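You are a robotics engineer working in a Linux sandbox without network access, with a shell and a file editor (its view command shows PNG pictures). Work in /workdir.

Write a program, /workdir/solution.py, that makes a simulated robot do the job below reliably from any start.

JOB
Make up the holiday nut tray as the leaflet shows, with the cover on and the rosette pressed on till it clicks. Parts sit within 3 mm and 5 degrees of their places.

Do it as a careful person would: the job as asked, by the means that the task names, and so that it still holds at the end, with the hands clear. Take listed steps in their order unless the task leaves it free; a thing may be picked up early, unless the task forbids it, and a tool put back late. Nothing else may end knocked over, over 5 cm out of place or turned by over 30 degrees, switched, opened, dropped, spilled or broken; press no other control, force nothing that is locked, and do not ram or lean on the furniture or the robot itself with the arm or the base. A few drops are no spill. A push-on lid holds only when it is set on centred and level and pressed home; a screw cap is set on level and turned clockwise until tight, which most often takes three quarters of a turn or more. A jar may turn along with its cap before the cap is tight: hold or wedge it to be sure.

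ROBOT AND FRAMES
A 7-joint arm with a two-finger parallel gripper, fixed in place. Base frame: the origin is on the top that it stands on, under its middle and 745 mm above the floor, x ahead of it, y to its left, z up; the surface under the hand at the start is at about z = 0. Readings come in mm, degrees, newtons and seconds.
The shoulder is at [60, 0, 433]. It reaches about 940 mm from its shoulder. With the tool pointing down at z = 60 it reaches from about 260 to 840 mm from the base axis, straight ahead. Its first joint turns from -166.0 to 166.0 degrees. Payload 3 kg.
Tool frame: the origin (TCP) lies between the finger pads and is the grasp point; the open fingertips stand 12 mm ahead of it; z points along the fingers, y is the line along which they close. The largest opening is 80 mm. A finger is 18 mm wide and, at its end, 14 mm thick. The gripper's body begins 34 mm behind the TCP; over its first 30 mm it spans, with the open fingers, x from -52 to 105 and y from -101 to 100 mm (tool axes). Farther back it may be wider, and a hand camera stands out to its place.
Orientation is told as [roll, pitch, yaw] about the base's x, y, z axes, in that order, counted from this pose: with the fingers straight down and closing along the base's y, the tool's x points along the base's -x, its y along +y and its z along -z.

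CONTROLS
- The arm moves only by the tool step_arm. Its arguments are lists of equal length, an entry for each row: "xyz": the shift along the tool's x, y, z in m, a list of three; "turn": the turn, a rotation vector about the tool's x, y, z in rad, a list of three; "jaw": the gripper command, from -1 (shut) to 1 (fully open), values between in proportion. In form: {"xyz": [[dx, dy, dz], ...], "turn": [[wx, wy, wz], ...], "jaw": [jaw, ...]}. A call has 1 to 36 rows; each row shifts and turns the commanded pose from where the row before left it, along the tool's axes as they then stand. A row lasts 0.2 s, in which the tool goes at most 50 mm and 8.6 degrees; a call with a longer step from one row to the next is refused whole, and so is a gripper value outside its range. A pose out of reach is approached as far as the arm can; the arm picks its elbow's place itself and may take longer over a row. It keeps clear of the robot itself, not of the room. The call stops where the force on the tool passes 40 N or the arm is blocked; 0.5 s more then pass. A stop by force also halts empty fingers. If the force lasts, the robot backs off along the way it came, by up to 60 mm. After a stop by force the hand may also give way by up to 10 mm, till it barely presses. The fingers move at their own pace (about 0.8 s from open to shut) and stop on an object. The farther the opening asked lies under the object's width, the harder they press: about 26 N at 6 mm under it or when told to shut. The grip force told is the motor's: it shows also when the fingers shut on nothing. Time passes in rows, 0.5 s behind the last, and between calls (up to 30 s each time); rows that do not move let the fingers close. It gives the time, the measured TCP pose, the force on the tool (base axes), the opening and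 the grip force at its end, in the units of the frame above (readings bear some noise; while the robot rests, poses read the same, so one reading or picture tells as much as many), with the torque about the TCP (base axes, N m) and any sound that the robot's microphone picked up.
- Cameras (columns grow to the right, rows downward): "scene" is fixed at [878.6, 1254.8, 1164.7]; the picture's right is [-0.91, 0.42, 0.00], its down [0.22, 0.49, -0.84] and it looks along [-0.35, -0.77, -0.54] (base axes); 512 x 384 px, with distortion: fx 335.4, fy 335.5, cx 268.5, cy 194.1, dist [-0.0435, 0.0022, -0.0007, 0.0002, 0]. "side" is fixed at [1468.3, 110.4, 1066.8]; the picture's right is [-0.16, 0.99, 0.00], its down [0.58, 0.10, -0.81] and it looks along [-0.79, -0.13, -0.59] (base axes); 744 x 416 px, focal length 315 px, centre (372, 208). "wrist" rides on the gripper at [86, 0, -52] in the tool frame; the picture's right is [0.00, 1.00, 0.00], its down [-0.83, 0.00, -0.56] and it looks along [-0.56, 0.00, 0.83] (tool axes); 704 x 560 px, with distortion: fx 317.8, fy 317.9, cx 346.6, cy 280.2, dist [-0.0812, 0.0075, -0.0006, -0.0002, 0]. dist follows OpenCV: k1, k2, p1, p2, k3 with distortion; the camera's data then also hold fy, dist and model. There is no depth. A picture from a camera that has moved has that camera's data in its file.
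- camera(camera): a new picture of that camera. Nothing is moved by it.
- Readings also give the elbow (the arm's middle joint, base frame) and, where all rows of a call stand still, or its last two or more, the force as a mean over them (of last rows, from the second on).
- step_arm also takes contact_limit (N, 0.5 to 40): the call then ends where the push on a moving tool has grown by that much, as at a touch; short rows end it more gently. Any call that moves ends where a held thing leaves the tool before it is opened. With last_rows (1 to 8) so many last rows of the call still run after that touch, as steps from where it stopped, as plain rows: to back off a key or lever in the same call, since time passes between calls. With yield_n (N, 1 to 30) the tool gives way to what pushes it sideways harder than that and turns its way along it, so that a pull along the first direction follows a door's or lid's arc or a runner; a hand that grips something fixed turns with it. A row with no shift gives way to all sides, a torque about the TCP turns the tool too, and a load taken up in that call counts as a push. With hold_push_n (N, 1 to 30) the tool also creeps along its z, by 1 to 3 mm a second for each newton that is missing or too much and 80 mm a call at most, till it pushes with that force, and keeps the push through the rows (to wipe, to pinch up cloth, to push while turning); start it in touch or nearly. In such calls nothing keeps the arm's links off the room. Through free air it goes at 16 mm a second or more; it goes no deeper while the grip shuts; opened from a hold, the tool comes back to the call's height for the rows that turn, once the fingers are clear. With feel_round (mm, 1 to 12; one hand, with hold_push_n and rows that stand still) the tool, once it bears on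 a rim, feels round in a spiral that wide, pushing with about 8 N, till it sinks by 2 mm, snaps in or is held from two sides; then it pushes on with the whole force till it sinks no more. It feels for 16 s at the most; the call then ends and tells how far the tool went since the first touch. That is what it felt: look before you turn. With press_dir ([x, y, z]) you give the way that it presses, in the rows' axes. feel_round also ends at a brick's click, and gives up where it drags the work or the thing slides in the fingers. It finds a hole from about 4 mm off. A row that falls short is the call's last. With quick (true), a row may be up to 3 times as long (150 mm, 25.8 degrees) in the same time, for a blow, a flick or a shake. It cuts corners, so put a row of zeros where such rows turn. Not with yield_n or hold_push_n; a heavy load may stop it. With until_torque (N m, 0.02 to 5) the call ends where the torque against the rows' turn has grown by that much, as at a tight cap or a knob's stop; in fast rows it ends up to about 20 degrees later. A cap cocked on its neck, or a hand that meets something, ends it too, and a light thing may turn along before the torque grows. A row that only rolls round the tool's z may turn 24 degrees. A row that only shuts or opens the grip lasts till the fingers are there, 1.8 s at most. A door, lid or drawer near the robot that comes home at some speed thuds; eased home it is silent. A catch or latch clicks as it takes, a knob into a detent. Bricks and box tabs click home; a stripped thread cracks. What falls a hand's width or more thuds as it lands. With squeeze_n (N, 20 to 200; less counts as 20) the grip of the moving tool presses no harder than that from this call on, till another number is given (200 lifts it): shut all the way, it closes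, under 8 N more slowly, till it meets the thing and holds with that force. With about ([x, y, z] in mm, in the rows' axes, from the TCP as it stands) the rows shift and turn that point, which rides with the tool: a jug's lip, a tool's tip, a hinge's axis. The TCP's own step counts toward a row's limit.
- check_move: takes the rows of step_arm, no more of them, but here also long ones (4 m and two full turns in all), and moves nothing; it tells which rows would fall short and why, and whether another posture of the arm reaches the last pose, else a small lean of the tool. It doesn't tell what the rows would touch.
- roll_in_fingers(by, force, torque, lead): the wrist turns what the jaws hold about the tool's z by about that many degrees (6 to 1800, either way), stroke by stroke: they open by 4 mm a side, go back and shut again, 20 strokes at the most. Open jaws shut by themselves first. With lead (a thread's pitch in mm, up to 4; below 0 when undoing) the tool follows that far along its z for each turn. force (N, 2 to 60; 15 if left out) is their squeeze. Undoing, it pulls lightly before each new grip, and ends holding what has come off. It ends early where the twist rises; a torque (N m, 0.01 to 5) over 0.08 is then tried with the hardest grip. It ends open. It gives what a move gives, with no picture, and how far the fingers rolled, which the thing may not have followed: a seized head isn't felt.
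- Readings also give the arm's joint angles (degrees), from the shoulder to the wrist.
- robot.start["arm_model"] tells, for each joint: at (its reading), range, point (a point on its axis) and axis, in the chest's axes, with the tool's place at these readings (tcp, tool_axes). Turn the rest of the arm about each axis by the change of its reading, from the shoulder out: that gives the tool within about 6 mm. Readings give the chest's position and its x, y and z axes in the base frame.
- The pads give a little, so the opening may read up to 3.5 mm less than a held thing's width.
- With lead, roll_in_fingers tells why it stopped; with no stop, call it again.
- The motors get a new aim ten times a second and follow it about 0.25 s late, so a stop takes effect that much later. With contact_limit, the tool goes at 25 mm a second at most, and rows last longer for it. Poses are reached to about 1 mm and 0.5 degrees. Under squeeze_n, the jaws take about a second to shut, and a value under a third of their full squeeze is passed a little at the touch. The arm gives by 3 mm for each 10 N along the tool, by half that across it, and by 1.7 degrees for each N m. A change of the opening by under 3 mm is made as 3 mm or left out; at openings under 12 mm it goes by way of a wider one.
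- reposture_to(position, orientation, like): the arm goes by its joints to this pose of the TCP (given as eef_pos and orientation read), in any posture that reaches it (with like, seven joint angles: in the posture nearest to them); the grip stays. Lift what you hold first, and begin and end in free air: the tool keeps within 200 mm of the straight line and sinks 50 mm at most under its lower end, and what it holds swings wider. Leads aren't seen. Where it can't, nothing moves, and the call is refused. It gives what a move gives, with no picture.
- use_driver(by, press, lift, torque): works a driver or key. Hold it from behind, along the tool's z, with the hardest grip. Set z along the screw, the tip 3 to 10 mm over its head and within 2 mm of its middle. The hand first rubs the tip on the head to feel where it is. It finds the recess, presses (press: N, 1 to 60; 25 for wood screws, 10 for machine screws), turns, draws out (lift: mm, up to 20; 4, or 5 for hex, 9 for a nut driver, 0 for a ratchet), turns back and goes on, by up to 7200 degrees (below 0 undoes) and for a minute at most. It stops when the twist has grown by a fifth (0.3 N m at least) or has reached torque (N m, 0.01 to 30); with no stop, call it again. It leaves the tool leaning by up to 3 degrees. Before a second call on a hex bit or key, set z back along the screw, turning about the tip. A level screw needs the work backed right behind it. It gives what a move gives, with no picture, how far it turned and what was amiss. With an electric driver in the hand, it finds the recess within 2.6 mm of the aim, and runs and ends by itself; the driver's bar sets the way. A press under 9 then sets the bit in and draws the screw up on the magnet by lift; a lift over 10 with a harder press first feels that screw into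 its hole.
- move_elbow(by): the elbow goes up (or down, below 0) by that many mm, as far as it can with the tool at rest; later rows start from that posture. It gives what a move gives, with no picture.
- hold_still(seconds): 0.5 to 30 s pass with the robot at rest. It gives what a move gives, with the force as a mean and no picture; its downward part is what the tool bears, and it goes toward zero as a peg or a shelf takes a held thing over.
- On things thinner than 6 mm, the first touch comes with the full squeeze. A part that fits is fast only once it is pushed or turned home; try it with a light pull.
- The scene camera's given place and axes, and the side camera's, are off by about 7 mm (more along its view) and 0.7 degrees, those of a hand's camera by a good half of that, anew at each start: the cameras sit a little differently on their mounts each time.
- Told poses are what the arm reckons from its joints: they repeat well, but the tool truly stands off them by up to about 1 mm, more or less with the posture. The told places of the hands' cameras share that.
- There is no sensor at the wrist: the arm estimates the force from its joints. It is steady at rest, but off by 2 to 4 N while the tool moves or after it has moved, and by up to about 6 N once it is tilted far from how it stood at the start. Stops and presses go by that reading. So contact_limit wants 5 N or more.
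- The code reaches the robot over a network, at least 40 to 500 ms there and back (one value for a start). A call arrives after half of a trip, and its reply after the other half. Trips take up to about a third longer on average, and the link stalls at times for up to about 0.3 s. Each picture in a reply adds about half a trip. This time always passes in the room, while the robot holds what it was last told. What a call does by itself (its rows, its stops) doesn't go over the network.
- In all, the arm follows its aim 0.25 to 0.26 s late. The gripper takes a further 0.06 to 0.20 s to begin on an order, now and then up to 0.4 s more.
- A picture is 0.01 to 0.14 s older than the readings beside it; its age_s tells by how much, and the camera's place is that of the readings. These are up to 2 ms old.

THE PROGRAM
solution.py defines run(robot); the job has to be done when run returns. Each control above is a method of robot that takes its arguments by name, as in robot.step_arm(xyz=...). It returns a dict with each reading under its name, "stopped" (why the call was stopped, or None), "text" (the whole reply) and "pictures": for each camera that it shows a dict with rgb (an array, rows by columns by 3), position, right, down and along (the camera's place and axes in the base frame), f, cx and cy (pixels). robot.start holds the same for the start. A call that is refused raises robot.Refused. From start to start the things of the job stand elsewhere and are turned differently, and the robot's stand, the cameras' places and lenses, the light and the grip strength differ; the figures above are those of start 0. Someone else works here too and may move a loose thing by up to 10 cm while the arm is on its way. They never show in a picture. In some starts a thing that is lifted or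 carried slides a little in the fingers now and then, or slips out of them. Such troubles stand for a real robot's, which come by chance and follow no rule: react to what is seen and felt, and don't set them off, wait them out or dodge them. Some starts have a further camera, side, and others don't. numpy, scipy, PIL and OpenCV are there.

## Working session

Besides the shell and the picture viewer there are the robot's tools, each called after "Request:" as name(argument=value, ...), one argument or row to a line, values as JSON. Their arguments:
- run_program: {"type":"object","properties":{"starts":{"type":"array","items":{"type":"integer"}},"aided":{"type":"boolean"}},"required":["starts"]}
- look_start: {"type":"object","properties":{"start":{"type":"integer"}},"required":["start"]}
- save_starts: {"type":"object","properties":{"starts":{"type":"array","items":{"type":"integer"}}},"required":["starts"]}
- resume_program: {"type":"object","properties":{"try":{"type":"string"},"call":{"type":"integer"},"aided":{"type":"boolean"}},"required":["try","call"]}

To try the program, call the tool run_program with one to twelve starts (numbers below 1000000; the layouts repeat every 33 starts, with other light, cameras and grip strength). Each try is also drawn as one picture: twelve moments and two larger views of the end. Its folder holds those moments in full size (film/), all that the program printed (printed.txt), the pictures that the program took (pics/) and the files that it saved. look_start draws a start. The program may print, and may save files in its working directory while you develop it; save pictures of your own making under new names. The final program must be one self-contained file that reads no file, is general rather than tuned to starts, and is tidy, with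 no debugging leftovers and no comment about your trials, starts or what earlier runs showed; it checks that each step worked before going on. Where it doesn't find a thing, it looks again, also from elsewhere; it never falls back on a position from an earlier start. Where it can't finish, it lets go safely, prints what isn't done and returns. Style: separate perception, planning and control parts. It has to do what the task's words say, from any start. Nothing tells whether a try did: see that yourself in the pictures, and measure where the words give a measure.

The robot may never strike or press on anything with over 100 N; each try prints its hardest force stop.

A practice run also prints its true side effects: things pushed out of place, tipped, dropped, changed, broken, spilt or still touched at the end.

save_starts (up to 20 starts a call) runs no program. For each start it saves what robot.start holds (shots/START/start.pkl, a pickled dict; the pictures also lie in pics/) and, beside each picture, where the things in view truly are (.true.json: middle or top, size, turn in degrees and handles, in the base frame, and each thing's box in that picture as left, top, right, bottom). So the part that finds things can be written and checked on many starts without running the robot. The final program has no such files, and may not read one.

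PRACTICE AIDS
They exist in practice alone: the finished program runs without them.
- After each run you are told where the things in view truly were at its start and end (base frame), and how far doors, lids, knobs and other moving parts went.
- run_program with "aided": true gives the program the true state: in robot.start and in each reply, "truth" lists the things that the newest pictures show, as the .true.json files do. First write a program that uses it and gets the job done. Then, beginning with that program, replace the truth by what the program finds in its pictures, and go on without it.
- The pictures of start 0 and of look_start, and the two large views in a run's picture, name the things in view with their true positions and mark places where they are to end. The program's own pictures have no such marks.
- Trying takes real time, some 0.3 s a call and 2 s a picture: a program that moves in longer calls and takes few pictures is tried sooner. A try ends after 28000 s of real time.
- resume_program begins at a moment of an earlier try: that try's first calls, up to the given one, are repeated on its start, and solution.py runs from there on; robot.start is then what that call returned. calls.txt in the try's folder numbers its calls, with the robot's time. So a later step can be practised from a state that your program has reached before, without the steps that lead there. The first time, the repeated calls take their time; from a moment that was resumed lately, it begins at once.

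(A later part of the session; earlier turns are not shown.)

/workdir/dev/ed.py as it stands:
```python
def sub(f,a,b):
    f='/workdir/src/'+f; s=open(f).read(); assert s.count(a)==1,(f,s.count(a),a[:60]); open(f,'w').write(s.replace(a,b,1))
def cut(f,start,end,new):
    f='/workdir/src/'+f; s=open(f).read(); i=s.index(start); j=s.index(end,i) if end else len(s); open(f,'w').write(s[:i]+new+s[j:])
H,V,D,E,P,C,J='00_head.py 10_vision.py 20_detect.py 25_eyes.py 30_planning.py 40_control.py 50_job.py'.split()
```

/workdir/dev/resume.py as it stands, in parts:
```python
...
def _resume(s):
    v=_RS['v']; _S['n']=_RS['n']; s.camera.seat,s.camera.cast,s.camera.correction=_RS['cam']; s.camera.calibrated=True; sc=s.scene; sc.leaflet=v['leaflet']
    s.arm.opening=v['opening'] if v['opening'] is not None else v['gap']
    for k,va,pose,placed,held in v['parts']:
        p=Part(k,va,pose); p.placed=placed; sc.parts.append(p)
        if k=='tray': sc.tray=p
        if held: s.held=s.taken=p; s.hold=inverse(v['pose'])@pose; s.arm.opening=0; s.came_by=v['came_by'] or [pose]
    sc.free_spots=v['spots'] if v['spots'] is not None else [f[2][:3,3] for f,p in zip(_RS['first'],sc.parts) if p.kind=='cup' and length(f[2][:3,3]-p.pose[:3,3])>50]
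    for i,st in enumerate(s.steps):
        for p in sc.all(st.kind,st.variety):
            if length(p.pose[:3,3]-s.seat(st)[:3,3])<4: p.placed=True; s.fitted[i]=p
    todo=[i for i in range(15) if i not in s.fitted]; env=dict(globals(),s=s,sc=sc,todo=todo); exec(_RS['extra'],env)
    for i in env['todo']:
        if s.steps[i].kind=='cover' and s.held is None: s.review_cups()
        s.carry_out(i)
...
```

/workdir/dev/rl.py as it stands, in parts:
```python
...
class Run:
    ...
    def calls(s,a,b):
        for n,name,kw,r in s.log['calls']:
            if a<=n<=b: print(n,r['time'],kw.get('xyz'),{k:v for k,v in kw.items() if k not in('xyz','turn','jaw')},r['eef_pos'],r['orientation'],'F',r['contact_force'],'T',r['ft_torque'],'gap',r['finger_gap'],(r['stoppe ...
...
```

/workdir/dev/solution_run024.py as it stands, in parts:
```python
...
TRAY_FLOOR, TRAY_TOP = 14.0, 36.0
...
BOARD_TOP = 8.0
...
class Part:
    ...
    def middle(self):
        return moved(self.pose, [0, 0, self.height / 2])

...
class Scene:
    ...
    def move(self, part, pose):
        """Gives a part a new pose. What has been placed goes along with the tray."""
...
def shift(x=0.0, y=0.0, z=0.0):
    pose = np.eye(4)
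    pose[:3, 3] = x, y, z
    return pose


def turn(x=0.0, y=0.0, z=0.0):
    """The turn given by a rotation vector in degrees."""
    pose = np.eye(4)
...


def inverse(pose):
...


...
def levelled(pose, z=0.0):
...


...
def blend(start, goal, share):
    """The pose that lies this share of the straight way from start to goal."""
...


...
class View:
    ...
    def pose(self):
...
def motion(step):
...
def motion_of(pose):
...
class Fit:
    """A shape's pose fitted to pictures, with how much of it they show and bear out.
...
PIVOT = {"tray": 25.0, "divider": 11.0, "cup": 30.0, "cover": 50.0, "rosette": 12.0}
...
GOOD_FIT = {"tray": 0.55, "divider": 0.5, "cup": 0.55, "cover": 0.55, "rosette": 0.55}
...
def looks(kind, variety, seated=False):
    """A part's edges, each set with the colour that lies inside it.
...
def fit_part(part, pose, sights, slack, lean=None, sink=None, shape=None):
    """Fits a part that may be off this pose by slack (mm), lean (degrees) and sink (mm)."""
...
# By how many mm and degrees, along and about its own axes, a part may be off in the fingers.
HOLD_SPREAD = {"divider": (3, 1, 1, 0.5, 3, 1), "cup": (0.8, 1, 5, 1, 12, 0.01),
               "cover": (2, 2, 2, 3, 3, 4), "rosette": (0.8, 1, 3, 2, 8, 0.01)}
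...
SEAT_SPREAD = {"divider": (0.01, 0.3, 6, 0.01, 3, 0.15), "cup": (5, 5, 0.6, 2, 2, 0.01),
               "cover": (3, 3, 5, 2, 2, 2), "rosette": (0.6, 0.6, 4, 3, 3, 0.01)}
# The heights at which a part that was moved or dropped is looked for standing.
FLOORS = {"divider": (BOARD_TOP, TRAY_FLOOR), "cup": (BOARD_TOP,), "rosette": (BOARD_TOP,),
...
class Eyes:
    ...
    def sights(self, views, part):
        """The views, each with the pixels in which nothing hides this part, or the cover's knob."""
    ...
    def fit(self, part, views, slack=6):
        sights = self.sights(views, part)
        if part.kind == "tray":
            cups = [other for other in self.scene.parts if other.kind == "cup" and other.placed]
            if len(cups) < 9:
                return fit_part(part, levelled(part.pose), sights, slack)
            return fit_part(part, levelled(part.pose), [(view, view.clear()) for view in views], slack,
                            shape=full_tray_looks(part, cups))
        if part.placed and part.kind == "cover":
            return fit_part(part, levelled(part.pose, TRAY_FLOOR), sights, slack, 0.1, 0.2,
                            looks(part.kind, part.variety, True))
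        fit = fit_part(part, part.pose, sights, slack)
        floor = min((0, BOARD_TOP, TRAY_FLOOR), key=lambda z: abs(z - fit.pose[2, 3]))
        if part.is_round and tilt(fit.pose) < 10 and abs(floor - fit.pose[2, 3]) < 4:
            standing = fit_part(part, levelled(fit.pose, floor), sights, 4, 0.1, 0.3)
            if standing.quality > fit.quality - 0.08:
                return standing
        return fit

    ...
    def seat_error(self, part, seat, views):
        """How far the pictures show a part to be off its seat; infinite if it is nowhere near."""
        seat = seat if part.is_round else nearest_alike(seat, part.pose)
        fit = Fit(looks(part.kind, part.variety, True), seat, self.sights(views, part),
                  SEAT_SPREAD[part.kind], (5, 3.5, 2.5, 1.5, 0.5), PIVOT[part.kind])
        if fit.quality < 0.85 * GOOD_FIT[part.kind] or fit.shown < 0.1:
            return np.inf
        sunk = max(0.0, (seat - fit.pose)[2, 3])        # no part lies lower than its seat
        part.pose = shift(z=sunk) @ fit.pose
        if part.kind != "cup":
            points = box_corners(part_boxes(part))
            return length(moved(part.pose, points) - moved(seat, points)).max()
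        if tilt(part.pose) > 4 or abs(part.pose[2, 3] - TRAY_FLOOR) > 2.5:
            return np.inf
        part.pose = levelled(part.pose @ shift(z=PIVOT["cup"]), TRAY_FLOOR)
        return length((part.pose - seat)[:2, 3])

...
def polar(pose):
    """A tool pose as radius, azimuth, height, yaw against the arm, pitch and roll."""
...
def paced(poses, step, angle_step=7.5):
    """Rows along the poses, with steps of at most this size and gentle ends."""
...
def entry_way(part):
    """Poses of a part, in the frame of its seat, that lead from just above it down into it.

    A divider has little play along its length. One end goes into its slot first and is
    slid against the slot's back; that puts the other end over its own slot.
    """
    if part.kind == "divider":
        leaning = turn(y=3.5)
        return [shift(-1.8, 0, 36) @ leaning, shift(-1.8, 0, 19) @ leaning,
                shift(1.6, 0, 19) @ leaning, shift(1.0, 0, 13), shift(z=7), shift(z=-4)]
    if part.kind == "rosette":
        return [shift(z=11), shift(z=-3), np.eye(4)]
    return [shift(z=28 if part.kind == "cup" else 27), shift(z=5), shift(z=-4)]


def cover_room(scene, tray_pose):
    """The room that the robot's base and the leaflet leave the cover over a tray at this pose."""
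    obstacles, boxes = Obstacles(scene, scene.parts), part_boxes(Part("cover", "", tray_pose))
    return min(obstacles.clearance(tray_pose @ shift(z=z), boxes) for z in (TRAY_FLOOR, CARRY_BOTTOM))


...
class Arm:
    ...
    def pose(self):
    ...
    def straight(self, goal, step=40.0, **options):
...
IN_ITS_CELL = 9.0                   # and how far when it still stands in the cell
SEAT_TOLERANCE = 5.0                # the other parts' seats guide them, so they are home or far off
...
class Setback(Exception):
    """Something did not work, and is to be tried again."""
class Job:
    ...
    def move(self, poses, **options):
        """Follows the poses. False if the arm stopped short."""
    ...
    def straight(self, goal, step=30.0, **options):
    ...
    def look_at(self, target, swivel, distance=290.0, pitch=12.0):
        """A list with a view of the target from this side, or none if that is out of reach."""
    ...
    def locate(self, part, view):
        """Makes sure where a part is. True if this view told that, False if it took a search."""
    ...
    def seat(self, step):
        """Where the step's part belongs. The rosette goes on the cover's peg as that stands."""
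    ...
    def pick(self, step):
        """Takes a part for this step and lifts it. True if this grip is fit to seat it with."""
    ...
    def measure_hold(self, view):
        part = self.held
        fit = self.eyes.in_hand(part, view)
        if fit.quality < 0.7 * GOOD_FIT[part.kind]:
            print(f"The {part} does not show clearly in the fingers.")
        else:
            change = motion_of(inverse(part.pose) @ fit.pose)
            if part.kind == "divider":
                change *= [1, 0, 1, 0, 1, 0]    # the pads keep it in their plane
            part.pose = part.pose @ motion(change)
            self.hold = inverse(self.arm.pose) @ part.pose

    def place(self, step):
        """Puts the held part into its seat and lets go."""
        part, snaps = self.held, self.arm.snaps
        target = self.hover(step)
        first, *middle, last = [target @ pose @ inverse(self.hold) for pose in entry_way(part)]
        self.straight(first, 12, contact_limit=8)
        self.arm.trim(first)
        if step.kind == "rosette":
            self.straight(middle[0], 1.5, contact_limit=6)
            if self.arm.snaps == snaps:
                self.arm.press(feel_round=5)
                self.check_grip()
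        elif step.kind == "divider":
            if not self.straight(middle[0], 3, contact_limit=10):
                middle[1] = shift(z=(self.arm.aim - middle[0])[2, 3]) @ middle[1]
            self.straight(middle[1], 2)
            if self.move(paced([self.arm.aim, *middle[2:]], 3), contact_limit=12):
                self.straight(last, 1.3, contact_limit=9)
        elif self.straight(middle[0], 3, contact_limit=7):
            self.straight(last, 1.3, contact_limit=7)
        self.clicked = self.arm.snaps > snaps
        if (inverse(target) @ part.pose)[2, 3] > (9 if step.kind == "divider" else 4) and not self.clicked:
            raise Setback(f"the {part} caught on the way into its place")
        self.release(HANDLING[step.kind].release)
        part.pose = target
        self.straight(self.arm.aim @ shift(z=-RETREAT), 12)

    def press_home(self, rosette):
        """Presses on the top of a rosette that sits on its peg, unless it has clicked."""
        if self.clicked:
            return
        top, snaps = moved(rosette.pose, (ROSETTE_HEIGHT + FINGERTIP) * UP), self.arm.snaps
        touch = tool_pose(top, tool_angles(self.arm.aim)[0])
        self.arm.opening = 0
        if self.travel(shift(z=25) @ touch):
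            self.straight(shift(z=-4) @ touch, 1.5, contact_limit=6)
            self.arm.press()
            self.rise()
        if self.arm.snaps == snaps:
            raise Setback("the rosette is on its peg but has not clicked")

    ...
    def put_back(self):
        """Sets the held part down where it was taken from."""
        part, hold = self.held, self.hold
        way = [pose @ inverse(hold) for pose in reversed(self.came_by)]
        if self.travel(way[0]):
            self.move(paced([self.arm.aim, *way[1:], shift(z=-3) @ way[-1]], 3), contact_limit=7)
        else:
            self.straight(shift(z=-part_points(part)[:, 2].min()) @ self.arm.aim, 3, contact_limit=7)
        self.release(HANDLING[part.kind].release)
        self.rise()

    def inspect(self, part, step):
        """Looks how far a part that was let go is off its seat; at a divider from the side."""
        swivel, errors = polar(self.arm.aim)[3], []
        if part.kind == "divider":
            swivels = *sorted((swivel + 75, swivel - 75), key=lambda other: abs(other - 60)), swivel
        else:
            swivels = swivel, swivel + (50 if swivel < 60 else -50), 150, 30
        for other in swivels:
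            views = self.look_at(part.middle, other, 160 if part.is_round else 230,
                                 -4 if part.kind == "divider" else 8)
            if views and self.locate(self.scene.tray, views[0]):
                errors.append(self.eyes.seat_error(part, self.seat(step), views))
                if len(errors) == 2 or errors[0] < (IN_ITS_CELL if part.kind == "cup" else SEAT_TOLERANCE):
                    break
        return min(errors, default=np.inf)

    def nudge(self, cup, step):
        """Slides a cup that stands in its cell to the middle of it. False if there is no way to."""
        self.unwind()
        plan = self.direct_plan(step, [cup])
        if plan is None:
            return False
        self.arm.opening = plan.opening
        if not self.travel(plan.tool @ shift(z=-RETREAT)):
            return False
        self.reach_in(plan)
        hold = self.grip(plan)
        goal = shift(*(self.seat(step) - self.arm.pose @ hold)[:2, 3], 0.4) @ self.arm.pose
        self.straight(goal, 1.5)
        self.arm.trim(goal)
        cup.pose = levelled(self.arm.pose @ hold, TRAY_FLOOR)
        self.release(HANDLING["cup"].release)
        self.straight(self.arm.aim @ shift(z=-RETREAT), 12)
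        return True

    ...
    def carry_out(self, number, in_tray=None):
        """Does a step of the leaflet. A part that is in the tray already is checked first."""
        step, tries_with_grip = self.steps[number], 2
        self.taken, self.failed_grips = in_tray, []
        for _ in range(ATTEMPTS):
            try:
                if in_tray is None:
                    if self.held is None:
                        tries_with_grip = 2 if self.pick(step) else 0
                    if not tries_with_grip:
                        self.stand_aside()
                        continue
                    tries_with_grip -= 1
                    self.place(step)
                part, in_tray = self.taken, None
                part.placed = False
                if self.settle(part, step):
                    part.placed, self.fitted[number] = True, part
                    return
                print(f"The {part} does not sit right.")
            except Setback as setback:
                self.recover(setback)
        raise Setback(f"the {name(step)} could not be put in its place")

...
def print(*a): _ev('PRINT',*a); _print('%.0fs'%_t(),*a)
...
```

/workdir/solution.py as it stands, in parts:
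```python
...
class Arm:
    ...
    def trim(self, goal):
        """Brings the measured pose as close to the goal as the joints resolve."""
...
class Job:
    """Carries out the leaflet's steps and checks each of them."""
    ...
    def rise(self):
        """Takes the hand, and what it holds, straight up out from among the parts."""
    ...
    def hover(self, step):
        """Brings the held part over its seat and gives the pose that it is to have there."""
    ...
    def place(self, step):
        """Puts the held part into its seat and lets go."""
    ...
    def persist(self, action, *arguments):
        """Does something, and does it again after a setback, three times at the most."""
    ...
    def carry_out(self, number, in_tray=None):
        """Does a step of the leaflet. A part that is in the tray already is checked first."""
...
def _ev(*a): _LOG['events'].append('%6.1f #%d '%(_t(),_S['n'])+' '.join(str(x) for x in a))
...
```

```bash
cd /workdir/dev && cat > /tmp/e1.py <<'E'
from ed import *
sub(J,'''            change = motion_of(inverse(part.pose) @ fit.pose)
            if part.kind == "divider":
                change *= [1, 0, 1, 0, 1, 0]    # the pads keep it in their plane
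            part.pose = part.pose @ motion(change)
            self.hold = inverse(self.arm.pose) @ part.pose
''','''            part.pose, self.hold = fit.pose, inverse(self.arm.pose) @ fit.pose
''')
sub(E,'''HOLD_SPREAD = {"divider": (3, 1, 1, 0.5, 3, 1),''','''HOLD_SPREAD = {"divider": (3, 1, 0.5, 0.1, 3, 1),''')
sub(E,'''        fit = fit_part(part, part.pose, sights, slack)
        floor =''','''        if part.kind == "divider":      # from above its height does not show
            racked = part.pose[2, 3] < (BOARD_TOP + TRAY_FLOOR) / 2
            return fit_part(part, levelled(part.pose, BOARD_TOP) if racked else part.pose, sights, slack, 0.2, 0.3)
        fit = fit_part(part, part.pose, sights, slack)
        floor =''')
sub(E,'''        fit = Fit(looks(part.kind, part.variety, True), seat, self.sights(views, part),
                  SEAT_SPREAD[part.kind], (5, 3.5, 2.5, 1.5, 0.5), PIVOT[part.kind])
        if fit.quality < 0.85 * GOOD_FIT[part.kind] or fit.shown < 0.1:
            return np.inf
''','''        sights, least = self.sights(views, part), 0.7 if part.kind == "divider" else 0.85 * GOOD_FIT[part.kind]
        for start in [np.eye(4)] + (CAUGHT_DIVIDER if part.kind == "divider" else []):
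            fit = Fit(looks(part.kind, part.variety, True), seat @ start, sights,
                      SEAT_SPREAD[part.kind], (5, 3.5, 2.5, 1.5, 0.5), PIVOT[part.kind])
            if fit.quality >= least and fit.shown >= 0.1:
                break
        else:
            return np.inf
''')
sub(E,'''# The heights at which''','''# How a divider stands in the frame of its seat when its notches or one of its ends have caught.
CAUGHT_DIVIDER = [shift(z=11), shift(z=11) @ turn(y=7), shift(z=11) @ turn(y=-7)]
# The heights at which''')
cut(J,'    def inspect(self','    def nudge(','''    def inspect(self, part, step):
        """Looks how far a part that was let go is off its seat; at a divider from the side."""
        swivel = polar(self.arm.aim)[3]
        if part.kind == "divider":
            swivels = [swivel + side * angle for angle in (75, 105, 50)
                       for side in ((1, -1) if swivel < 60 else (-1, 1))]
        else:
            swivels = [swivel, swivel + (50 if swivel < 60 else -50), 150, 30]
        distance, pitch = 160 if part.is_round else 230, -4 if part.kind == "divider" else 8
        first, error = [], np.inf
        for other in swivels:
            views = self.look_at(part.middle, other, distance, pitch)
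            if views and self.locate(self.scene.tray, views[0]):
                error = self.eyes.seat_error(part, self.seat(step), views + first if error < np.inf else views)
                if first or error < (IN_ITS_CELL if part.kind == "cup" else SEAT_TOLERANCE):
                    break
                first = views
        return error

''')
sub(J,'''            if not self.straight(middle[0], 3, contact_limit=10):
                middle[1] = shift(z=(self.arm.aim - middle[0])[2, 3]) @ middle[1]
            self.straight(middle[1], 2)
            if self.move(paced([self.arm.aim, *middle[2:]], 3), contact_limit=12):
                self.straight(last, 1.3, contact_limit=9)
''','''            if not self.move(wiggled(first, middle[0], 3), contact_limit=12):
                middle[1] = shift(z=(self.arm.aim - middle[0])[2, 3]) @ middle[1]
            self.straight(middle[1], 2)
            if self.move(wiggled(middle[1], middle[2], 2) + paced(middle[2:], 3), contact_limit=14):
                self.straight(last, 1.3, contact_limit=9)
''')
sub(J,'''            raise Setback(f"the {part} caught on the way into its place")
''','''            if step.kind == "divider":
                self.square_up(target)
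            raise Setback(f"the {part} caught on the way into its place")
''')
sub(J,'''    def press_home(self''','''    def square_up(self, seat):
        """Sets the held divider across the tray's walls, which levels it in the fingers."""
        rest = seat @ shift(0, 10, TRAY_TOP - TRAY_FLOOR) @ inverse(self.hold)
        self.straight(shift(z=rest[2, 3] + 16 - self.arm.aim[2, 3]) @ self.arm.aim, 5)
        self.straight(shift(z=16) @ rest, 5)
        if not self.straight(shift(z=-10) @ rest, 1.3, contact_limit=10):
            self.hold = inverse(self.arm.pose) @ levelled(self.held.pose, TRAY_TOP)

    def press_home(self''')
sub(J,'''            self.move(paced([self.arm.aim, *way[1:], shift(z=-3) @ way[-1]], 3), contact_limit=7)
''','''            self.move(paced([self.arm.aim, *way[1:], shift(z=-3) @ way[-1]], 3), contact_limit=7)
            part.pose = self.came_by[0]
''')
sub(J,'''                        tries_with_grip = 2 if self.pick(step) else 0''','''                        tries_with_grip = (4 if step.kind == "divider" else 2) if self.pick(step) else 0''')
sub(P,'''        return [shift(-1.8, 0, 36) @ leaning,''','''        return [shift(-1.8, 0, 34) @ leaning,''')
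sub(P,'''def cover_room(''','''def wiggled(start, goal, swings):
    """Rows from one tool pose to another that swing a divider's ends across their slots."""
    shares = np.linspace(0, 1, 8 * swings + 1)[1:]
    return [blend(start, goal, share) @ turn(z=1.3 * np.sin(2 * np.pi * swings * share)) for share in shares]


def cover_room(''')
E
python3 /tmp/e1.py 2>&1 || PYTHONPATH=$PYTHONPATH:. python3 /tmp/e1.py; cd ..; ./mk; sed -i 's/s.review_cups()/[s.carry_out(k,s.fitted.pop(k)) for k in s.shifted_cups()]/' dev/resume.py; grep -n "wiggled\|square_up" src/*.py
```

```text
Traceback (most recent call last):
  File "/tmp/e1.py", line 1, in <module>
    from ed import *
ModuleNotFoundError: No module named 'ed'
2309 lines
src/30_planning.py:389:def wiggled(start, goal, swings):
src/50_job.py:347:            if not self.move(wiggled(first, middle[0], 3), contact_limit=12):
src/50_job.py:350:            if self.move(wiggled(middle[1], middle[2], 2) + paced(middle[2:], 3), contact_limit=14):
src/50_job.py:357:                self.square_up(target)
src/50_job.py:363:    def square_up(self, seat):
```

```bash
cd /workdir && ./mk && cat >> solution.py <<'E'
_hv=Job.hover; _seen=set()
def _hover(s,step):
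    t=_hv(s,step)
    if id(s.held) not in _seen:
        _seen.add(id(s.held)); k=len(_seen); rs=np.random.RandomState(int(abs(s.scene.tray.pose[0,3])*7)%1000+k)
        e=[2,-2,2.7,-2.7,4.5,-4.5,1.5,-1.5][rs.randint(8)]; _ev('INJECT',e); t=t@shift(0,e,0)
    return t
Job.hover=_hover
def _all(s):
    s.persist(s.get_bearings); s.persist(s.make_room,40)
    for i in range(4): s.carry_out(i)
Job.do_all=_all
E
```

```text
2309 lines
```

Request:
run_program(
  starts=[51,68,80,73],
  aided=true,
)

```text
start 51: the program ran to its end; ended at 279 s after 157 calls; force stops 2, the hardest at 40 N; side effects: none; picture: runs/025_start51/film.png
truly, at the start (base frame, mm): marble tray middle [446.0, 53.0, 18.0], turned -137.0 degrees; long divider middle [605.0, 159.0, 19.0], turned -45.0 degrees; short divider middle [381.0, -115.0, 19.0], turned -45.0 degrees; long divider middle [578.0, 132.0, 19.0], turned -45.0 degrees; short divider middle [354.0, -142.0, 19.0], turned -45.0 degrees; hazelnut cup middle [705.0, 427.0, 27.0], turned -85.0 degrees; chickpea cup middle [624.0, 337.0, 27.0], turned -22.0 degrees; pistachio cup middle [715.0, 148.0, 27.0], turned -135.0 degrees; raisin cup middle [595.0, 268.0, 27.0], turned -135.0 degrees; turkish delight cup middle [877.0, 243.0, 27.0], turned -93.0 degrees; raisin cup middle [783.0, 185.0, 27.0], turned -77.0 degrees; pistachio cup middle [774.0, 307.0, 27.0], turned -169.0 degrees; chickpea cup middle [655.0, 208.0, 27.0], turned -135.0 degrees; hazelnut cup middle [550.0, 382.0, 19.0], turned 15.0 degrees; tray cover middle [223.0, -223.0, 42.0], turned -135.0 degrees; rosette middle [260.0, -11.0, 19.0], turned 65.0 degrees
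truly, at the end (base frame, mm): marble tray middle [445.0, 58.0, 18.0], turned -137.0 degrees; long divider middle [465.0, 36.0, 25.0], turned 43.0 degrees; short divider middle [469.0, 80.0, 25.0], turned -47.0 degrees; long divider middle [425.0, 79.0, 25.0], turned -137.0 degrees; short divider middle [421.0, 35.0, 25.0], turned -47.0 degrees; hazelnut cup middle [705.0, 427.0, 27.0], turned -85.0 degrees; chickpea cup middle [624.0, 338.0, 27.0], turned -22.0 degrees; pistachio cup middle [715.0, 148.0, 27.0], turned -135.0 degrees; raisin cup middle [595.0, 268.0, 27.0], turned -135.0 degrees; turkish delight cup middle [878.0, 243.0, 27.0], turned -93.0 degrees; raisin cup middle [783.0, 185.0, 27.0], turned -77.0 degrees; pistachio cup middle [774.0, 307.0, 27.0], turned -169.0 degrees; chickpea cup middle [655.0, 208.0, 27.0], turned -135.0 degrees; hazelnut cup middle [550.0, 382.0, 19.0], turned 15.0 degrees; tray cover middle [223.0, -224.0, 42.0], turned -135.0 degrees; rosette middle [260.0, -11.0, 19.0], turned 65.0 degrees
150s Setback: the long divider caught on the way into its place.
210s Setback: the short divider caught on the way into its place.
279s Not done: red cup, blue cup, green cup, white cup, purple cup, white cup, green cup, blue cup, red cup, cover, rosette.
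JUDGE BAD worst 470.9 red cup 322.9, blue cup 257.0, green cup 328.7, white cup 195.9, purple cup 470.9, white cup 321.1, green cup 262.2, blue cup 271.5, red cup 377.9, cover 358.9, rosette 208.2
calls 156 pics 28 cpu 28

start 68: the program ran to its end; ended at 408 s after 185 calls; force stops 0; side effects: none; picture: runs/025_start68/film.png
truly, at the start (base frame, mm): marble tray middle [297.0, -57.0, 18.0], turned -168.0 degrees; long divider middle [316.0, 140.0, 19.0], turned 0.0 degrees; short divider middle [351.0, -212.0, 19.0], turned 0.0 degrees; long divider middle [316.0, 102.0, 19.0], turned 0.0 degrees; short divider middle [351.0, -250.0, 19.0], turned 0.0 degrees; hazelnut cup middle [316.0, 290.0, 27.0], turned -90.0 degrees; chickpea cup middle [218.0, 293.0, 27.0], turned -153.0 degrees; pistachio cup middle [401.0, 210.0, 27.0], turned -90.0 degrees; raisin cup middle [231.0, 210.0, 27.0], turned -90.0 degrees; turkish delight cup middle [467.0, 398.0, 24.0], turned -111.0 degrees; raisin cup middle [435.0, 310.0, 27.0], turned -170.0 degrees; pistachio cup middle [316.0, 370.0, 27.0], turned -90.0 degrees; chickpea cup middle [316.0, 210.0, 27.0], turned -90.0 degrees; hazelnut cup middle [88.0, 246.0, 19.0], turned -109.0 degrees; tray cover middle [316.0, -400.0, 42.0], turned -90.0 degrees; rosette middle [185.0, -243.0, 19.0], turned 156.0 degrees
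truly, at the end (base frame, mm): marble tray middle [315.0, -55.0, 18.0], turned -168.0 degrees; long divider middle [321.0, -83.0, 25.0], turned -168.0 degrees; short divider middle [346.0, -48.0, 25.0], turned 102.0 degrees; long divider middle [309.0, -27.0, 25.0], turned -168.0 degrees; short divider middle [284.0, -62.0, 25.0], turned 102.0 degrees; hazelnut cup middle [316.0, 290.0, 27.0], turned -90.0 degrees; chickpea cup middle [218.0, 293.0, 27.0], turned -153.0 degrees; pistachio cup middle [401.0, 210.0, 27.0], turned -90.0 degrees; raisin cup middle [231.0, 210.0, 27.0], turned -90.0 degrees; turkish delight cup middle [467.0, 398.0, 24.0], turned -111.0 degrees; raisin cup middle [435.0, 310.0, 27.0], turned -170.0 degrees; pistachio cup middle [316.0, 370.0, 27.0], turned -90.0 degrees; chickpea cup middle [316.0, 210.0, 27.0], turned -90.0 degrees; hazelnut cup middle [88.0, 246.0, 19.0], turned -109.0 degrees; tray cover middle [316.0, -400.0, 42.0], turned -90.0 degrees; rosette middle [185.0, -243.0, 19.0], turned 156.0 degrees
160s Setback: the long divider caught on the way into its place.
245s Setback: the long divider caught on the way into its place.
328s Setback: the short divider caught on the way into its place.
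407s Not done: red cup, blue cup, green cup, white cup, purple cup, white cup, green cup, blue cup, red cup, cover, rosette.
JUDGE BAD worst 477.9 red cup 394.4, blue cup 321.0, green cup 361.0, white cup 291.3, purple cup 477.9, white cup 279.2, green cup 199.2, blue cup 209.7, red cup 300.5, cover 345.1, rosette 237.9
calls 184 pics 31 cpu 30

start 80: the program ran to its end; ended at 266 s after 156 calls; force stops 0; side effects: none; picture: runs/025_start80/film.png
truly, at the start (base frame, mm): marble tray middle [234.0, -185.0, 18.0], turned -136.0 degrees; long divider middle [393.0, -54.0, 19.0], turned -45.0 degrees; short divider middle [169.0, -327.0, 19.0], turned -45.0 degrees; long divider middle [366.0, -81.0, 19.0], turned -45.0 degrees; short divider middle [142.0, -354.0, 19.0], turned -45.0 degrees; hazelnut cup middle [489.0, 55.0, 27.0], turned -133.0 degrees; chickpea cup middle [329.0, 196.0, 19.0], turned -35.0 degrees; pistachio cup middle [503.0, -64.0, 27.0], turned -135.0 degrees; raisin cup middle [383.0, 68.0, 27.0], turned -7.0 degrees; turkish delight cup middle [656.0, 20.0, 27.0], turned 78.0 degrees; raisin cup middle [559.0, -8.0, 27.0], turned -135.0 degrees; pistachio cup middle [594.0, 98.0, 27.0], turned 90.0 degrees; chickpea cup middle [443.0, -4.0, 27.0], turned -135.0 degrees; hazelnut cup middle [474.0, 183.0, 27.0], turned -62.0 degrees; tray cover middle [11.0, -436.0, 42.0], turned -135.0 degrees; rosette middle [36.0, -231.0, 19.0], turned 84.0 degrees
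truly, at the end (base frame, mm): marble tray middle [259.0, -210.0, 18.0], turned -137.0 degrees; long divider middle [239.0, -189.0, 25.0], turned -137.0 degrees; short divider middle [283.0, -188.0, 25.0], turned -46.0 degrees; long divider middle [279.0, -232.0, 25.0], turned -136.0 degrees; short divider middle [235.0, -233.0, 25.0], turned -47.0 degrees; hazelnut cup middle [489.0, 55.0, 27.0], turned -133.0 degrees; chickpea cup middle [329.0, 196.0, 19.0], turned -35.0 degrees; pistachio cup middle [503.0, -64.0, 27.0], turned -135.0 degrees; raisin cup middle [383.0, 68.0, 27.0], turned -7.0 degrees; turkish delight cup middle [656.0, 20.0, 27.0], turned 78.0 degrees; raisin cup middle [559.0, -8.0, 27.0], turned -135.0 degrees; pistachio cup middle [594.0, 98.0, 27.0], turned 90.0 degrees; chickpea cup middle [443.0, -4.0, 27.0], turned -135.0 degrees; hazelnut cup middle [475.0, 183.0, 27.0], turned -62.0 degrees; tray cover middle [13.0, -434.0, 42.0], turned -135.0 degrees; rosette middle [38.0, -230.0, 19.0], turned 84.0 degrees
265s Not done: red cup, blue cup, green cup, white cup, purple cup, white cup, green cup, blue cup, red cup, cover, rosette.
JUDGE BAD worst 458.9 red cup 300.1, blue cup 287.1, green cup 342.1, white cup 246.8, purple cup 458.9, white cup 364.2, green cup 243.8, blue cup 277.0, red cup 413.5, cover 332.8, rosette 231.5
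calls 155 pics 30 cpu 31

start 73: the program ran to its end; ended at 358 s after 204 calls; force stops 1, the hardest at 40 N; side effects: none; picture: runs/025_start73/film.png
truly, at the start (base frame, mm): marble tray middle [325.0, -62.0, 18.0], turned -2.0 degrees; long divider middle [316.0, 140.0, 19.0], turned 0.0 degrees; short divider middle [351.0, -212.0, 19.0], turned 0.0 degrees; long divider middle [316.0, 102.0, 19.0], turned 0.0 degrees; short divider middle [351.0, -250.0, 19.0], turned 0.0 degrees; hazelnut cup middle [262.0, 289.0, 27.0], turned 134.0 degrees; chickpea cup middle [234.0, 360.0, 27.0], turned -2.0 degrees; pistachio cup middle [401.0, 210.0, 27.0], turned -90.0 degrees; raisin cup middle [231.0, 210.0, 27.0], turned -90.0 degrees; turkish delight cup middle [467.0, 380.0, 24.0], turned 80.0 degrees; raisin cup middle [460.0, 278.0, 25.0], turned -81.0 degrees; pistachio cup middle [332.0, 403.0, 27.0], turned -29.0 degrees; chickpea cup middle [316.0, 210.0, 27.0], turned -90.0 degrees; hazelnut cup middle [103.0, 317.0, 19.0], turned -94.0 degrees; tray cover middle [316.0, -400.0, 42.0], turned -90.0 degrees; rosette middle [210.0, -231.0, 19.0], turned -90.0 degrees
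truly, at the end (base frame, mm): marble tray middle [331.0, -58.0, 18.0], turned -2.0 degrees; long divider middle [330.0, -87.0, 25.0], turned -2.0 degrees; short divider middle [363.0, -59.0, 25.0], turned 88.0 degrees; long divider middle [332.0, -30.0, 25.0], turned -2.0 degrees; short divider middle [299.0, -57.0, 25.0], turned 88.0 degrees; hazelnut cup middle [262.0, 289.0, 27.0], turned 134.0 degrees; chickpea cup middle [234.0, 360.0, 27.0], turned -2.0 degrees; pistachio cup middle [401.0, 210.0, 27.0], turned -90.0 degrees; raisin cup middle [231.0, 210.0, 27.0], turned -90.0 degrees; turkish delight cup middle [467.0, 380.0, 24.0], turned 80.0 degrees; raisin cup middle [461.0, 278.0, 25.0], turned -82.0 degrees; pistachio cup middle [332.0, 404.0, 27.0], turned -29.0 degrees; chickpea cup middle [316.0, 210.0, 27.0], turned -90.0 degrees; hazelnut cup middle [103.0, 317.0, 19.0], turned -94.0 degrees; tray cover middle [316.0, -400.0, 42.0], turned -90.0 degrees; rosette middle [210.0, -231.0, 19.0], turned -90.0 degrees
128s Setback: the long divider caught on the way into its place.
197s Setback: the long divider caught on the way into its place.
268s Setback: the short divider caught on the way into its place.
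290s Setback: the short divider caught on the way into its place.
358s Not done: red cup, blue cup, green cup, white cup, purple cup, white cup, green cup, blue cup, red cup, cover, rosette.
JUDGE BAD worst 458.7 red cup 287.9, blue cup 211.8, green cup 213.4, white cup 268.3, purple cup 458.7, white cup 316.1, green cup 350.2, blue cup 325.3, red cup 426.8, cover 342.4, rosette 221.2
calls 203 pics 33 cpu 31
```

```bash
cd /workdir && for r in 51 68 80 73; do echo == $r; grep -E "INJECT|stop |SITS|PRINT| hand " runs/025_start$r/events.txt | sed 's/, /,/g; s/\.0\([],]\)/\1/g; s/  */ /g; s/ heard None//; s/stopped in //; s/q0.*doubt [^ ]*//; s/ divider//; s/SITS \(\w*\) \([^ ]*\) q\([^ ]*\).*err/SITS \1 \2 q\3 err/' | cut -c1-110 | grep -v "Not done"; done
```

```text
== 51
 93.4 #55 hand long  err[0.4,0.4,-0.3] tilt 0.3/0 dyaw 0.2 gap 2.4
 93.4 #55 INJECT -2
 106.6 #60 stop row 10: contact [461.7,27,35.9] F [-0.6,3,1.7] gap 2.4
 115.8 #65 SITS long 0.1 q0.89 err[0.2,0.3,-1.2] tilt 0.0/0 dyaw 0.2
 132.6 #77 hand long  err[0.8,0.5,-0.5] tilt 0.0/0 dyaw 0.5 gap 2.2
 132.6 #77 INJECT -2.7
 141.2 #81 stop row 2: contact [422.5,65.3,57.8] F [0,-0.7,0.6] gap 2.4
 145.7 #84 stop row 18: the force on the tool passed its limit at 40 N (the readings are from a [416.8,73,58.2
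 149.9 #84 PRINT Setback: the long caught on the way into its place.
 153.6 #88 hand long  err[1.2,0.7,0.5] tilt 0.1/0 dyaw 0.1 gap 2.2
 166.9 #93 stop row 11: contact [423,70.4,36.2] F [-0.9,-0.1,1.7] gap 2.2
 176.2 #98 SITS long 0.3 q0.91 err[0.9,0.2,0.2] tilt 0.2/0 dyaw -0.2
 192.3 #110 hand short  err[0.2,0,0.2] tilt 0.2/0 dyaw -0.2 gap 2.2
 192.3 #110 INJECT 1.5
 201.0 #114 stop row 4: the force on the tool passed its limit at 40 N (the readings are from af [466.5,80,55.
 205.7 #117 stop row 18: contact [463.8,69.6,58.5] F [-0.4,-1.6,0.3] gap 2.2
 210.0 #117 PRINT Setback: the short caught on the way into its place.
 213.2 #121 hand short  err[-0.6,-0.6,-0.1] tilt 0.6/0 dyaw -0.1 gap 2.2
 227.4 #127 stop row 9: contact [468.7,80,36.4] F [-0.1,-2.3,1.6] gap 2.2
 236.2 #132 SITS short 1.5 q0.95 err[0.3,0.1,0.8] tilt 0.5/0 dyaw 0.1
 253.8 #144 hand short  err[1.2,-0.5,-0.3] tilt 0.1/0 dyaw 0.1 gap 2.2
 253.8 #144 INJECT -2
 267.1 #149 stop row 10: contact [421.7,34.7,36.8] F [1.2,-0.6,0.8] gap 2.2
 276.1 #154 SITS short 0.4 q0.95 err[2.1,1.3,-1.1] tilt 0.2/0 dyaw 0.1
== 68
 139.1 #65 hand long  err[-0.1,0.7,-0.3] tilt 0.2/1 dyaw 0.3 gap 2.4
 139.1 #65 INJECT -4.5
 149.0 #69 stop row 12: contact [305.2,-90.2,57.5] F [1.4,-1.9,-0.5] gap 2.4
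 155.9 #72 stop row 17: contact [304.4,-80.6,57.5] F [1.6,-0.6,1.2] gap 2.4
 160.2 #72 PRINT Setback: the long caught on the way into its place.
 164.3 #76 hand long  err[-0,0.5,-0.3] tilt 0.4/0 dyaw -0.2 gap 2.4
 179.1 #81 stop row 11: contact [306.1,-86.3,35.7] F [0.9,-2.1,-0.6] gap 2.4
 190.4 #86 SITS long 0.2 q0.73 err[0.9,0.9,-0.1] tilt 0.1/0 dyaw 0.2
 223.2 #101 hand long  err[0.3,1,-0] tilt 0.1/0 dyaw 0.4 gap 2.4
 223.2 #101 INJECT -4.5
 234.2 #106 stop row 2: contact [293.6,-35.4,58] F [-0.6,-1.4,0.4] gap 2.4
 239.2 #109 stop row 22: contact [293.5,-24.9,50.2] F [0.5,-0.1,0.5] gap 2.4
 244.8 #109 PRINT Setback: the long caught on the way into its place.
 249.8 #113 hand long  err[1.3,1.2,9.6] tilt 0.0/6 dyaw 0.1 gap 2.4
 264.7 #118 stop row 5: contact [297.4,-29.5,36.3] F [2.4,0.7,1.5] gap 2.4
 274.8 #123 SITS long 0.1 q0.85 err[0.3,0.4,-2.1] tilt 0.0/0 dyaw -0.3
 303.8 #138 hand short  err[0,0.8,-0.6] tilt 0.1/1 dyaw -0.3 gap 2.4
 303.8 #138 INJECT 4.5
 314.8 #143 stop row 19: contact [343.3,-49.2,49.6] F [4,-2.2,2.4] gap 2.4
 323.7 #146 stop row 16: contact [331.1,-54.8,59.3] F [0.4,-5.8,1.2] gap 2.4
 327.8 #146 PRINT Setback: the short caught on the way into its place.
 331.9 #150 hand short  err[-0.7,0.9,-1.2] tilt 0.4/3 dyaw 0.1 gap 2.4
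 357.7 #160 SITS short 0.1 q0.96 err[-0.1,-0,-0.1] tilt 0.0/0 dyaw -0.0
 378.1 #172 hand short  err[-0.6,0.5,0.1] tilt 0.0/1 dyaw -0.3 gap 2.4
 378.1 #172 INJECT -2
 392.9 #177 stop row 9: contact [284.2,-63.2,36.2] F [-3.6,-0.6,-0.7] gap 2.4
 403.7 #182 SITS short 1.5 q0.96 err[-0.7,1,1.1] tilt 0.0/0 dyaw -0.0
== 80
 121.5 #71 hand long  err[0.1,-0.4,0.2] tilt 0.0/0 dyaw -0.2 gap 2.6
 121.5 #71 INJECT 2
 135.0 #77 stop row 10: contact [283.9,-227.7,35.6] F [-0.4,2.1,2.1] gap 2.6
 143.6 #82 SITS long 3.1 q0.93 err[-0.2,0.8,2.5] tilt 0.2/0 dyaw 0.4
 159.1 #94 hand long  err[-0,-0.4,0.3] tilt 0.2/0 dyaw 0.4 gap 2.6
 159.1 #94 INJECT -2
 171.8 #99 stop row 10: contact [243.9,-183.9,35.7] F [1.4,-1,0.3] gap 2.6
 180.6 #104 SITS long 0.4 q0.93 err[1.4,-0.2,-4.4] tilt 0.2/0 dyaw 0.4
 201.9 #119 hand short  err[1.3,-0.7,0.4] tilt 0.1/0 dyaw -0.4 gap 2.2
 201.9 #119 INJECT 2
 216.3 #126 stop row 10: contact [282.9,-187.5,36.5] F [1,-1.1,3.5] gap 2.2
 225.0 #131 SITS short 2.7 q0.96 err[-0.1,-0.7,2.2] tilt 0.2/0 dyaw -0.6
 240.0 #143 hand short  err[1.1,-0.3,-0] tilt 0.1/0 dyaw -0.5 gap 2.6
 240.0 #143 INJECT -2
 252.8 #148 stop row 11: contact [235.4,-233.6,36.1] F [2.5,-1.6,2.3] gap 2.6
 261.9 #153 SITS short 0.1 q0.95 err[1.7,1,-2.7] tilt 0.1/0 dyaw 0.5
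== 73
 86.0 #50 stop row 16: the force on the tool passed its limit at 40 N (the readings are from a [416.8,-64,34] 
 108.7 #65 hand long  err[-0.3,0.4,0.7] tilt 0.2/0 dyaw 0.1 gap 2.7
 108.7 #65 INJECT 2
 117.0 #69 stop row 17: contact [318.1,-89,53.2] F [-2.5,-1.6,0.5] gap 2.7
 124.1 #72 stop row 17: contact [319.1,-78.4,57.6] F [-0.6,1,-0.3] gap 2.7
 128.1 #72 PRINT Setback: the long caught on the way into its place.
 131.2 #76 hand long  err[-0.5,0.5,0.2] tilt 0.5/0 dyaw -0.1 gap 2.7
 144.1 #81 stop row 10: contact [316.8,-90.6,35.7] F [-1,1.1,-0.5] gap 2.7
 153.9 #86 SITS long inf q0.52 err[-0.8,0.5,1.1] tilt 0.1/0 dyaw -0.0
 159.9 #89 SITS long 0.1 q0.93 err[0.8,0.5,-0.5] tilt 0.1/0 dyaw -0.1
 175.2 #101 hand long  err[0.3,0.3,-0.3] tilt 0.1/0 dyaw -0.0 gap 2.3
 175.2 #101 INJECT -1.5
 185.1 #107 stop row 20: contact [319.3,-34.4,48.6] F [-2.9,0.9,1] gap 2.3
 193.4 #110 stop row 17: contact [317,-24.8,58.2] F [-5.5,1.3,0.1] gap 2.3
 197.4 #110 PRINT Setback: the long caught on the way into its place.
 200.7 #114 hand long  err[0.4,0.6,0.6] tilt 0.1/0 dyaw -0.1 gap 2.3
 215.2 #121 stop row 9: contact [319.4,-33.7,36.5] F [-4.6,0.7,-1] gap 2.7
 223.9 #126 SITS long 0.1 q0.91 err[-1,0.5,-1.8] tilt 0.1/0 dyaw -0.0
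 247.2 #141 hand short  err[-0.9,0.7,0.5] tilt 0.1/0 dyaw -0.2 gap 2.7
 247.2 #141 INJECT -1.5
 256.5 #146 stop row 20: contact [363.9,-65.8,47.4] F [-2.8,-0.1,1.1] gap 2.7
 264.7 #149 stop row 14: contact [352.3,-66.9,61.3] F [-1.7,0,-0.5] gap 2.7
 268.2 #149 PRINT Setback: the short caught on the way into its place.
 271.3 #153 hand short  err[-0.9,1.1,-3.3] tilt 0.1/3 dyaw 0.1 gap 2.7
 281.2 #159 stop row 6: contact [361.4,-63.6,60] F [-3.3,0.1,2.5] gap 2.7
 286.1 #162 stop row 18: contact [351.5,-65.6,58.6] F [-2.6,0.2,1.4] gap 2.7
 290.3 #162 PRINT Setback: the short caught on the way into its place.
 293.4 #166 hand short  err[-0.2,0.5,-1.7] tilt 0.0/2 dyaw -0.2 gap 2.7
 308.0 #173 stop row 11: contact [363.1,-61.5,35.2] F [-0.7,-2.3,0.2] gap 2.7
 317.1 #178 SITS short 0.3 q0.95 err[-0.6,0.2,0.3] tilt 0.1/0 dyaw 0.1
 332.6 #190 hand short  err[-0.7,0.8,-0.1] tilt 0.2/0 dyaw -0.2 gap 2.3
 332.6 #190 INJECT -2
 346.3 #196 stop row 9: contact [299,-59.3,36.9] F [-8.6,-1.8,2.7] gap 2.3
 355.6 #201 SITS short 0.5 q0.96 err[-0.2,0.4,1] tilt 0.0/0 dyaw 0.1
```

```bash
cd /workdir/dev && python3 -c "
from rl import *
R=Run('025_start73'); R.calls(47,52); print(); R.calls(102,110); print();R=Run('025_start51'); R.calls(78,85);print(); R.calls(111,117)
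" | cut -c1-170; W=200 ../ev 025_start73 60 92
```

```text
48 83.4 10 {'contact_limit': 7} [402.5, -63.9, 54.1] [0.2, 0.2, -2.6] F [-3.2, -1.5, -0.4] T [0.19, -0.27, -0.08] gap 16.0  
49 86.0 10 {'contact_limit': 7} [403.0, -63.8, 34.3] [0.2, 0.2, -2.1] F [-2.2, 1.1, 0.3] T [-0.08, -0.05, -0.13] gap 16.0  
50 89.7 21 {} [416.8, -64.0, 34.0] [0.3, 0.5, -2.1] F [-3.7, 1.2, -0.5] T [0.05, -0.31, 0.04] gap 16.0 stopped in row 16: the force on the tool passed its limit at 
51 90.9 3 {} [411.5, -63.8, 34.0] [0.3, 0.5, -2.1] F [-1.9, 1.9, -0.4] T [-0.01, -0.04, -0.04] gap 16.0  
52 93.3 9 {} [411.7, -63.5, 130.0] [0.3, 0.5, -2.1] F [-5.1, 0.0, 1.0] T [0.19, -0.31, 0.05] gap 16.0  

102 176.7 3 {'contact_limit': 8} [317.7, -34.4, 71.9] [0.1, 11.6, -2.2] F [-2.3, 2.1, 0.4] T [-0.29, -0.14, -0.1] gap 2.3  
103 177.5 1 {} [318.5, -35.8, 71.7] [0.1, 11.6, -2.2] F [-1.9, 1.5, -0.9] T [-0.32, -0.06, -0.2] gap 2.3  
104 178.3 1 {} [318.1, -34.7, 71.5] [0.1, 11.6, -2.2] F [-2.1, 1.0, -0.7] T [-0.21, -0.16, -0.25] gap 2.3  
105 183.7 24 {'contact_limit': 12} [318.2, -34.5, 56.8] [0.1, 11.4, -1.9] F [-2.3, 2.5, 0.7] T [-0.21, -0.16, -0.01] gap 2.3  
106 185.1 4 {} [320.3, -34.8, 56.3] [0.0, 11.3, -2.0] F [-4.3, 2.4, 1.1] T [-0.27, -0.13, 0.05] gap 2.3  
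107 189.9 20 {'contact_limit': 14} [319.3, -34.4, 48.6] [0.1, 7.8, -2.1] F [-2.9, 0.9, 1.0] T [-0.07, -0.25, -0.01] gap 2.3 stopped in row 20: the force on the tool chang
108 191.9 7 {} [318.5, -34.7, 74.8] [0.1, 7.8, -2.2] F [-1.7, -0.7, -2.5] T [0.11, -0.11, -0.08] gap 2.3  
109 193.4 4 {} [318.1, -25.1, 75.2] [-0.2, 8.3, -2.2] F [-3.3, 0.7, -1.1] T [-0.1, -0.25, 0.2] gap 2.3  
110 197.4 22 {'contact_limit': 10} [317.0, -24.8, 58.2] [-0.3, 8.1, -2.3] F [-5.5, 1.3, 0.1] T [-0.13, -0.26, -0.1] gap 2.3 stopped in row 17: the force on the tool chang

78 134.3 3 {'contact_limit': 8} [422.8, 65.6, 71.1] [0.1, 3.5, 43.0] F [-0.5, -0.1, 2.5] T [0.02, -0.11, 0.06] gap 2.2  
79 139.7 24 {'contact_limit': 12} [421.5, 63.4, 58.6] [-0.2, 2.5, 43.3] F [-3.5, -6.1, 8.3] T [0.65, -0.4, 0.03] gap 2.2  
80 141.2 4 {} [420.9, 64.2, 57.9] [0.0, 2.9, 42.9] F [-9.5, -12.1, 8.9] T [0.5, -0.34, -0.02] gap 2.2  
81 142.4 20 {'contact_limit': 14} [422.5, 65.3, 57.8] [0.2, 3.8, 42.7] F [0.0, -0.7, 0.6] T [0.09, -0.02, 0.03] gap 2.4 stopped in row 2: the force on the tool changed by
82 144.2 6 {} [422.2, 65.1, 75.8] [0.2, 3.7, 42.7] F [0.5, -0.7, 0.9] T [0.06, -0.05, -0.02] gap 2.2  
83 145.7 4 {} [416.1, 72.7, 75.4] [0.1, 0.0, 43.2] F [2.4, -1.2, 0.0] T [0.09, 0.16, 0.12] gap 2.2  
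84 149.9 22 {'contact_limit': 10} [416.8, 73.0, 58.2] [0.0, 0.2, 43.1] F [1.9, -1.0, 1.0] T [0.09, -0.05, 0.06] gap 2.2 stopped in row 18: the force on the tool passed it
85 152.0 5 {} [416.5, 73.3, 108.8] [0.0, 0.1, 43.1] F [-0.8, -0.6, 0.0] T [0.06, -0.22, -0.09] gap 2.2  

111 194.1 3 {'contact_limit': 8} [470.5, 75.7, 70.9] [0.2, 3.6, 132.7] F [-0.6, -0.2, -0.4] T [-0.01, -0.26, 0.07] gap 2.2  
112 199.5 24 {'contact_limit': 12} [472.3, 74.9, 57.7] [-0.2, 3.3, 132.9] F [3.5, -3.5, 4.8] T [0.15, -0.08, 0.13] gap 2.2  
113 201.0 4 {} [472.1, 74.9, 57.8] [-0.3, 3.6, 132.7] F [9.9, -9.2, 5.0] T [0.13, -0.16, 0.15] gap 2.2  
114 202.4 20 {'contact_limit': 14} [466.5, 80.0, 55.4] [0.1, 2.8, 131.8] F [2.8, 0.0, 0.4] T [-0.1, 0.11, -0.03] gap 2.2 stopped in row 4: the force on the tool passed it
115 204.3 6 {} [466.6, 80.0, 74.4] [0.0, 2.8, 131.7] F [-0.1, 0.4, -0.5] T [0.02, -0.23, -0.01] gap 2.2  
116 205.7 4 {} [462.9, 69.5, 74.1] [-0.1, -0.1, 132.8] F [0.2, 0.4, 0.0] T [-0.12, -0.15, 0.01] gap 2.2  
117 210.0 22 {'contact_limit': 10} [463.8, 69.6, 58.5] [-0.1, 0.6, 132.9] F [-0.4, -1.6, 0.3] T [0.2, -0.02, -0.11] gap 2.2 stopped in row 18: the force on the tool chang
 80.0 #47 fit tray q0.97 [0.97] shown0.59 moved [0,0.1,-0.1,0,0,0] err[-0.8,0.5,-0.1] tilt 0.0/0 dyaw -0.3
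 86.0 #50 stop row 16: the force on the tool passed its limit at 40 N (the readings are from a [416.8,-64,34] F [-3.7,1.2,-0.5] gap 16.0
```

```bash
cd /workdir && ./mk && cat >> solution.py <<'E'
def _insert(s,step,mode,lat,along):
    part=s.held; target=s.hover(step); t=target@shift(along,lat,0); lean=turn(y=3.5); T=lambda p:t@p@inverse(s.hold)
    first,low,slid,level,down,last=[T(p) for p in (shift(-1,0,34)@lean,shift(-1,0,19)@lean,shift(1.6,0,19)@lean,shift(1,0,13),shift(z=7),shift(z=-4))]
    s.straight(first,12,contact_limit=8); s.arm.trim(first)
    if mode=='A': r1,r3=paced([first,low],3),paced([slid,level,down],3)
    else:
        a,b,c=blend(first,low,.33),blend(first,low,.67),blend(slid,level,.5)
        r1=paced([first,a],3)+wiggled(a,b,3)+paced([b,low],2); r3=wiggled(slid,c,3)+paced([c,level,down],3)
    ok1=s.move(r1,contact_limit=10); z1=(s.arm.pose-low)[2,3]; f1=s.arm.state['contact_force'][2]
    if not ok1: slid=shift(z=z1)@slid
    s.straight(slid,2); f2=s.arm.state['contact_force']@t[:3,0]
    if s.move(r3,contact_limit=12): s.straight(last,1.3,contact_limit=9)
    z=(inverse(target)@part.pose)[2,3]
    _ev('TRIAL',part.variety,mode,'lat',lat,'along',along,'ok1',ok1,'z1 %.1f f1 %.1f f2 %.1f'%(z1,f1,f2),'Z %.1f'%z,'OK' if z<3.5 else 'CAUGHT')
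    if z>=3.5: s.square_up(target)
    else: s.straight(shift(z=26)@s.arm.aim,4)
    s.rise()
def _all(s):
    s.persist(s.get_bearings); s.persist(s.make_room,40)
    for i in range(3):
        if i in (0,2):
            s.taken=None; s.pick(s.steps[i])
            for lat,along in ((0,0),(1.2,0),(-1.2,0),(2,0),(-2,0),(0,1.5),(0,-1.5),(2.8,0),(-2.8,0)):
                for mode in 'AC':
                    _insert(s,s.steps[i],mode,lat,along)
            s.place(s.steps[i]); s.carry_out(i,s.taken)
        else: s.carry_out(i)
Job.do_all=_all
E
```

```text
2309 lines
```

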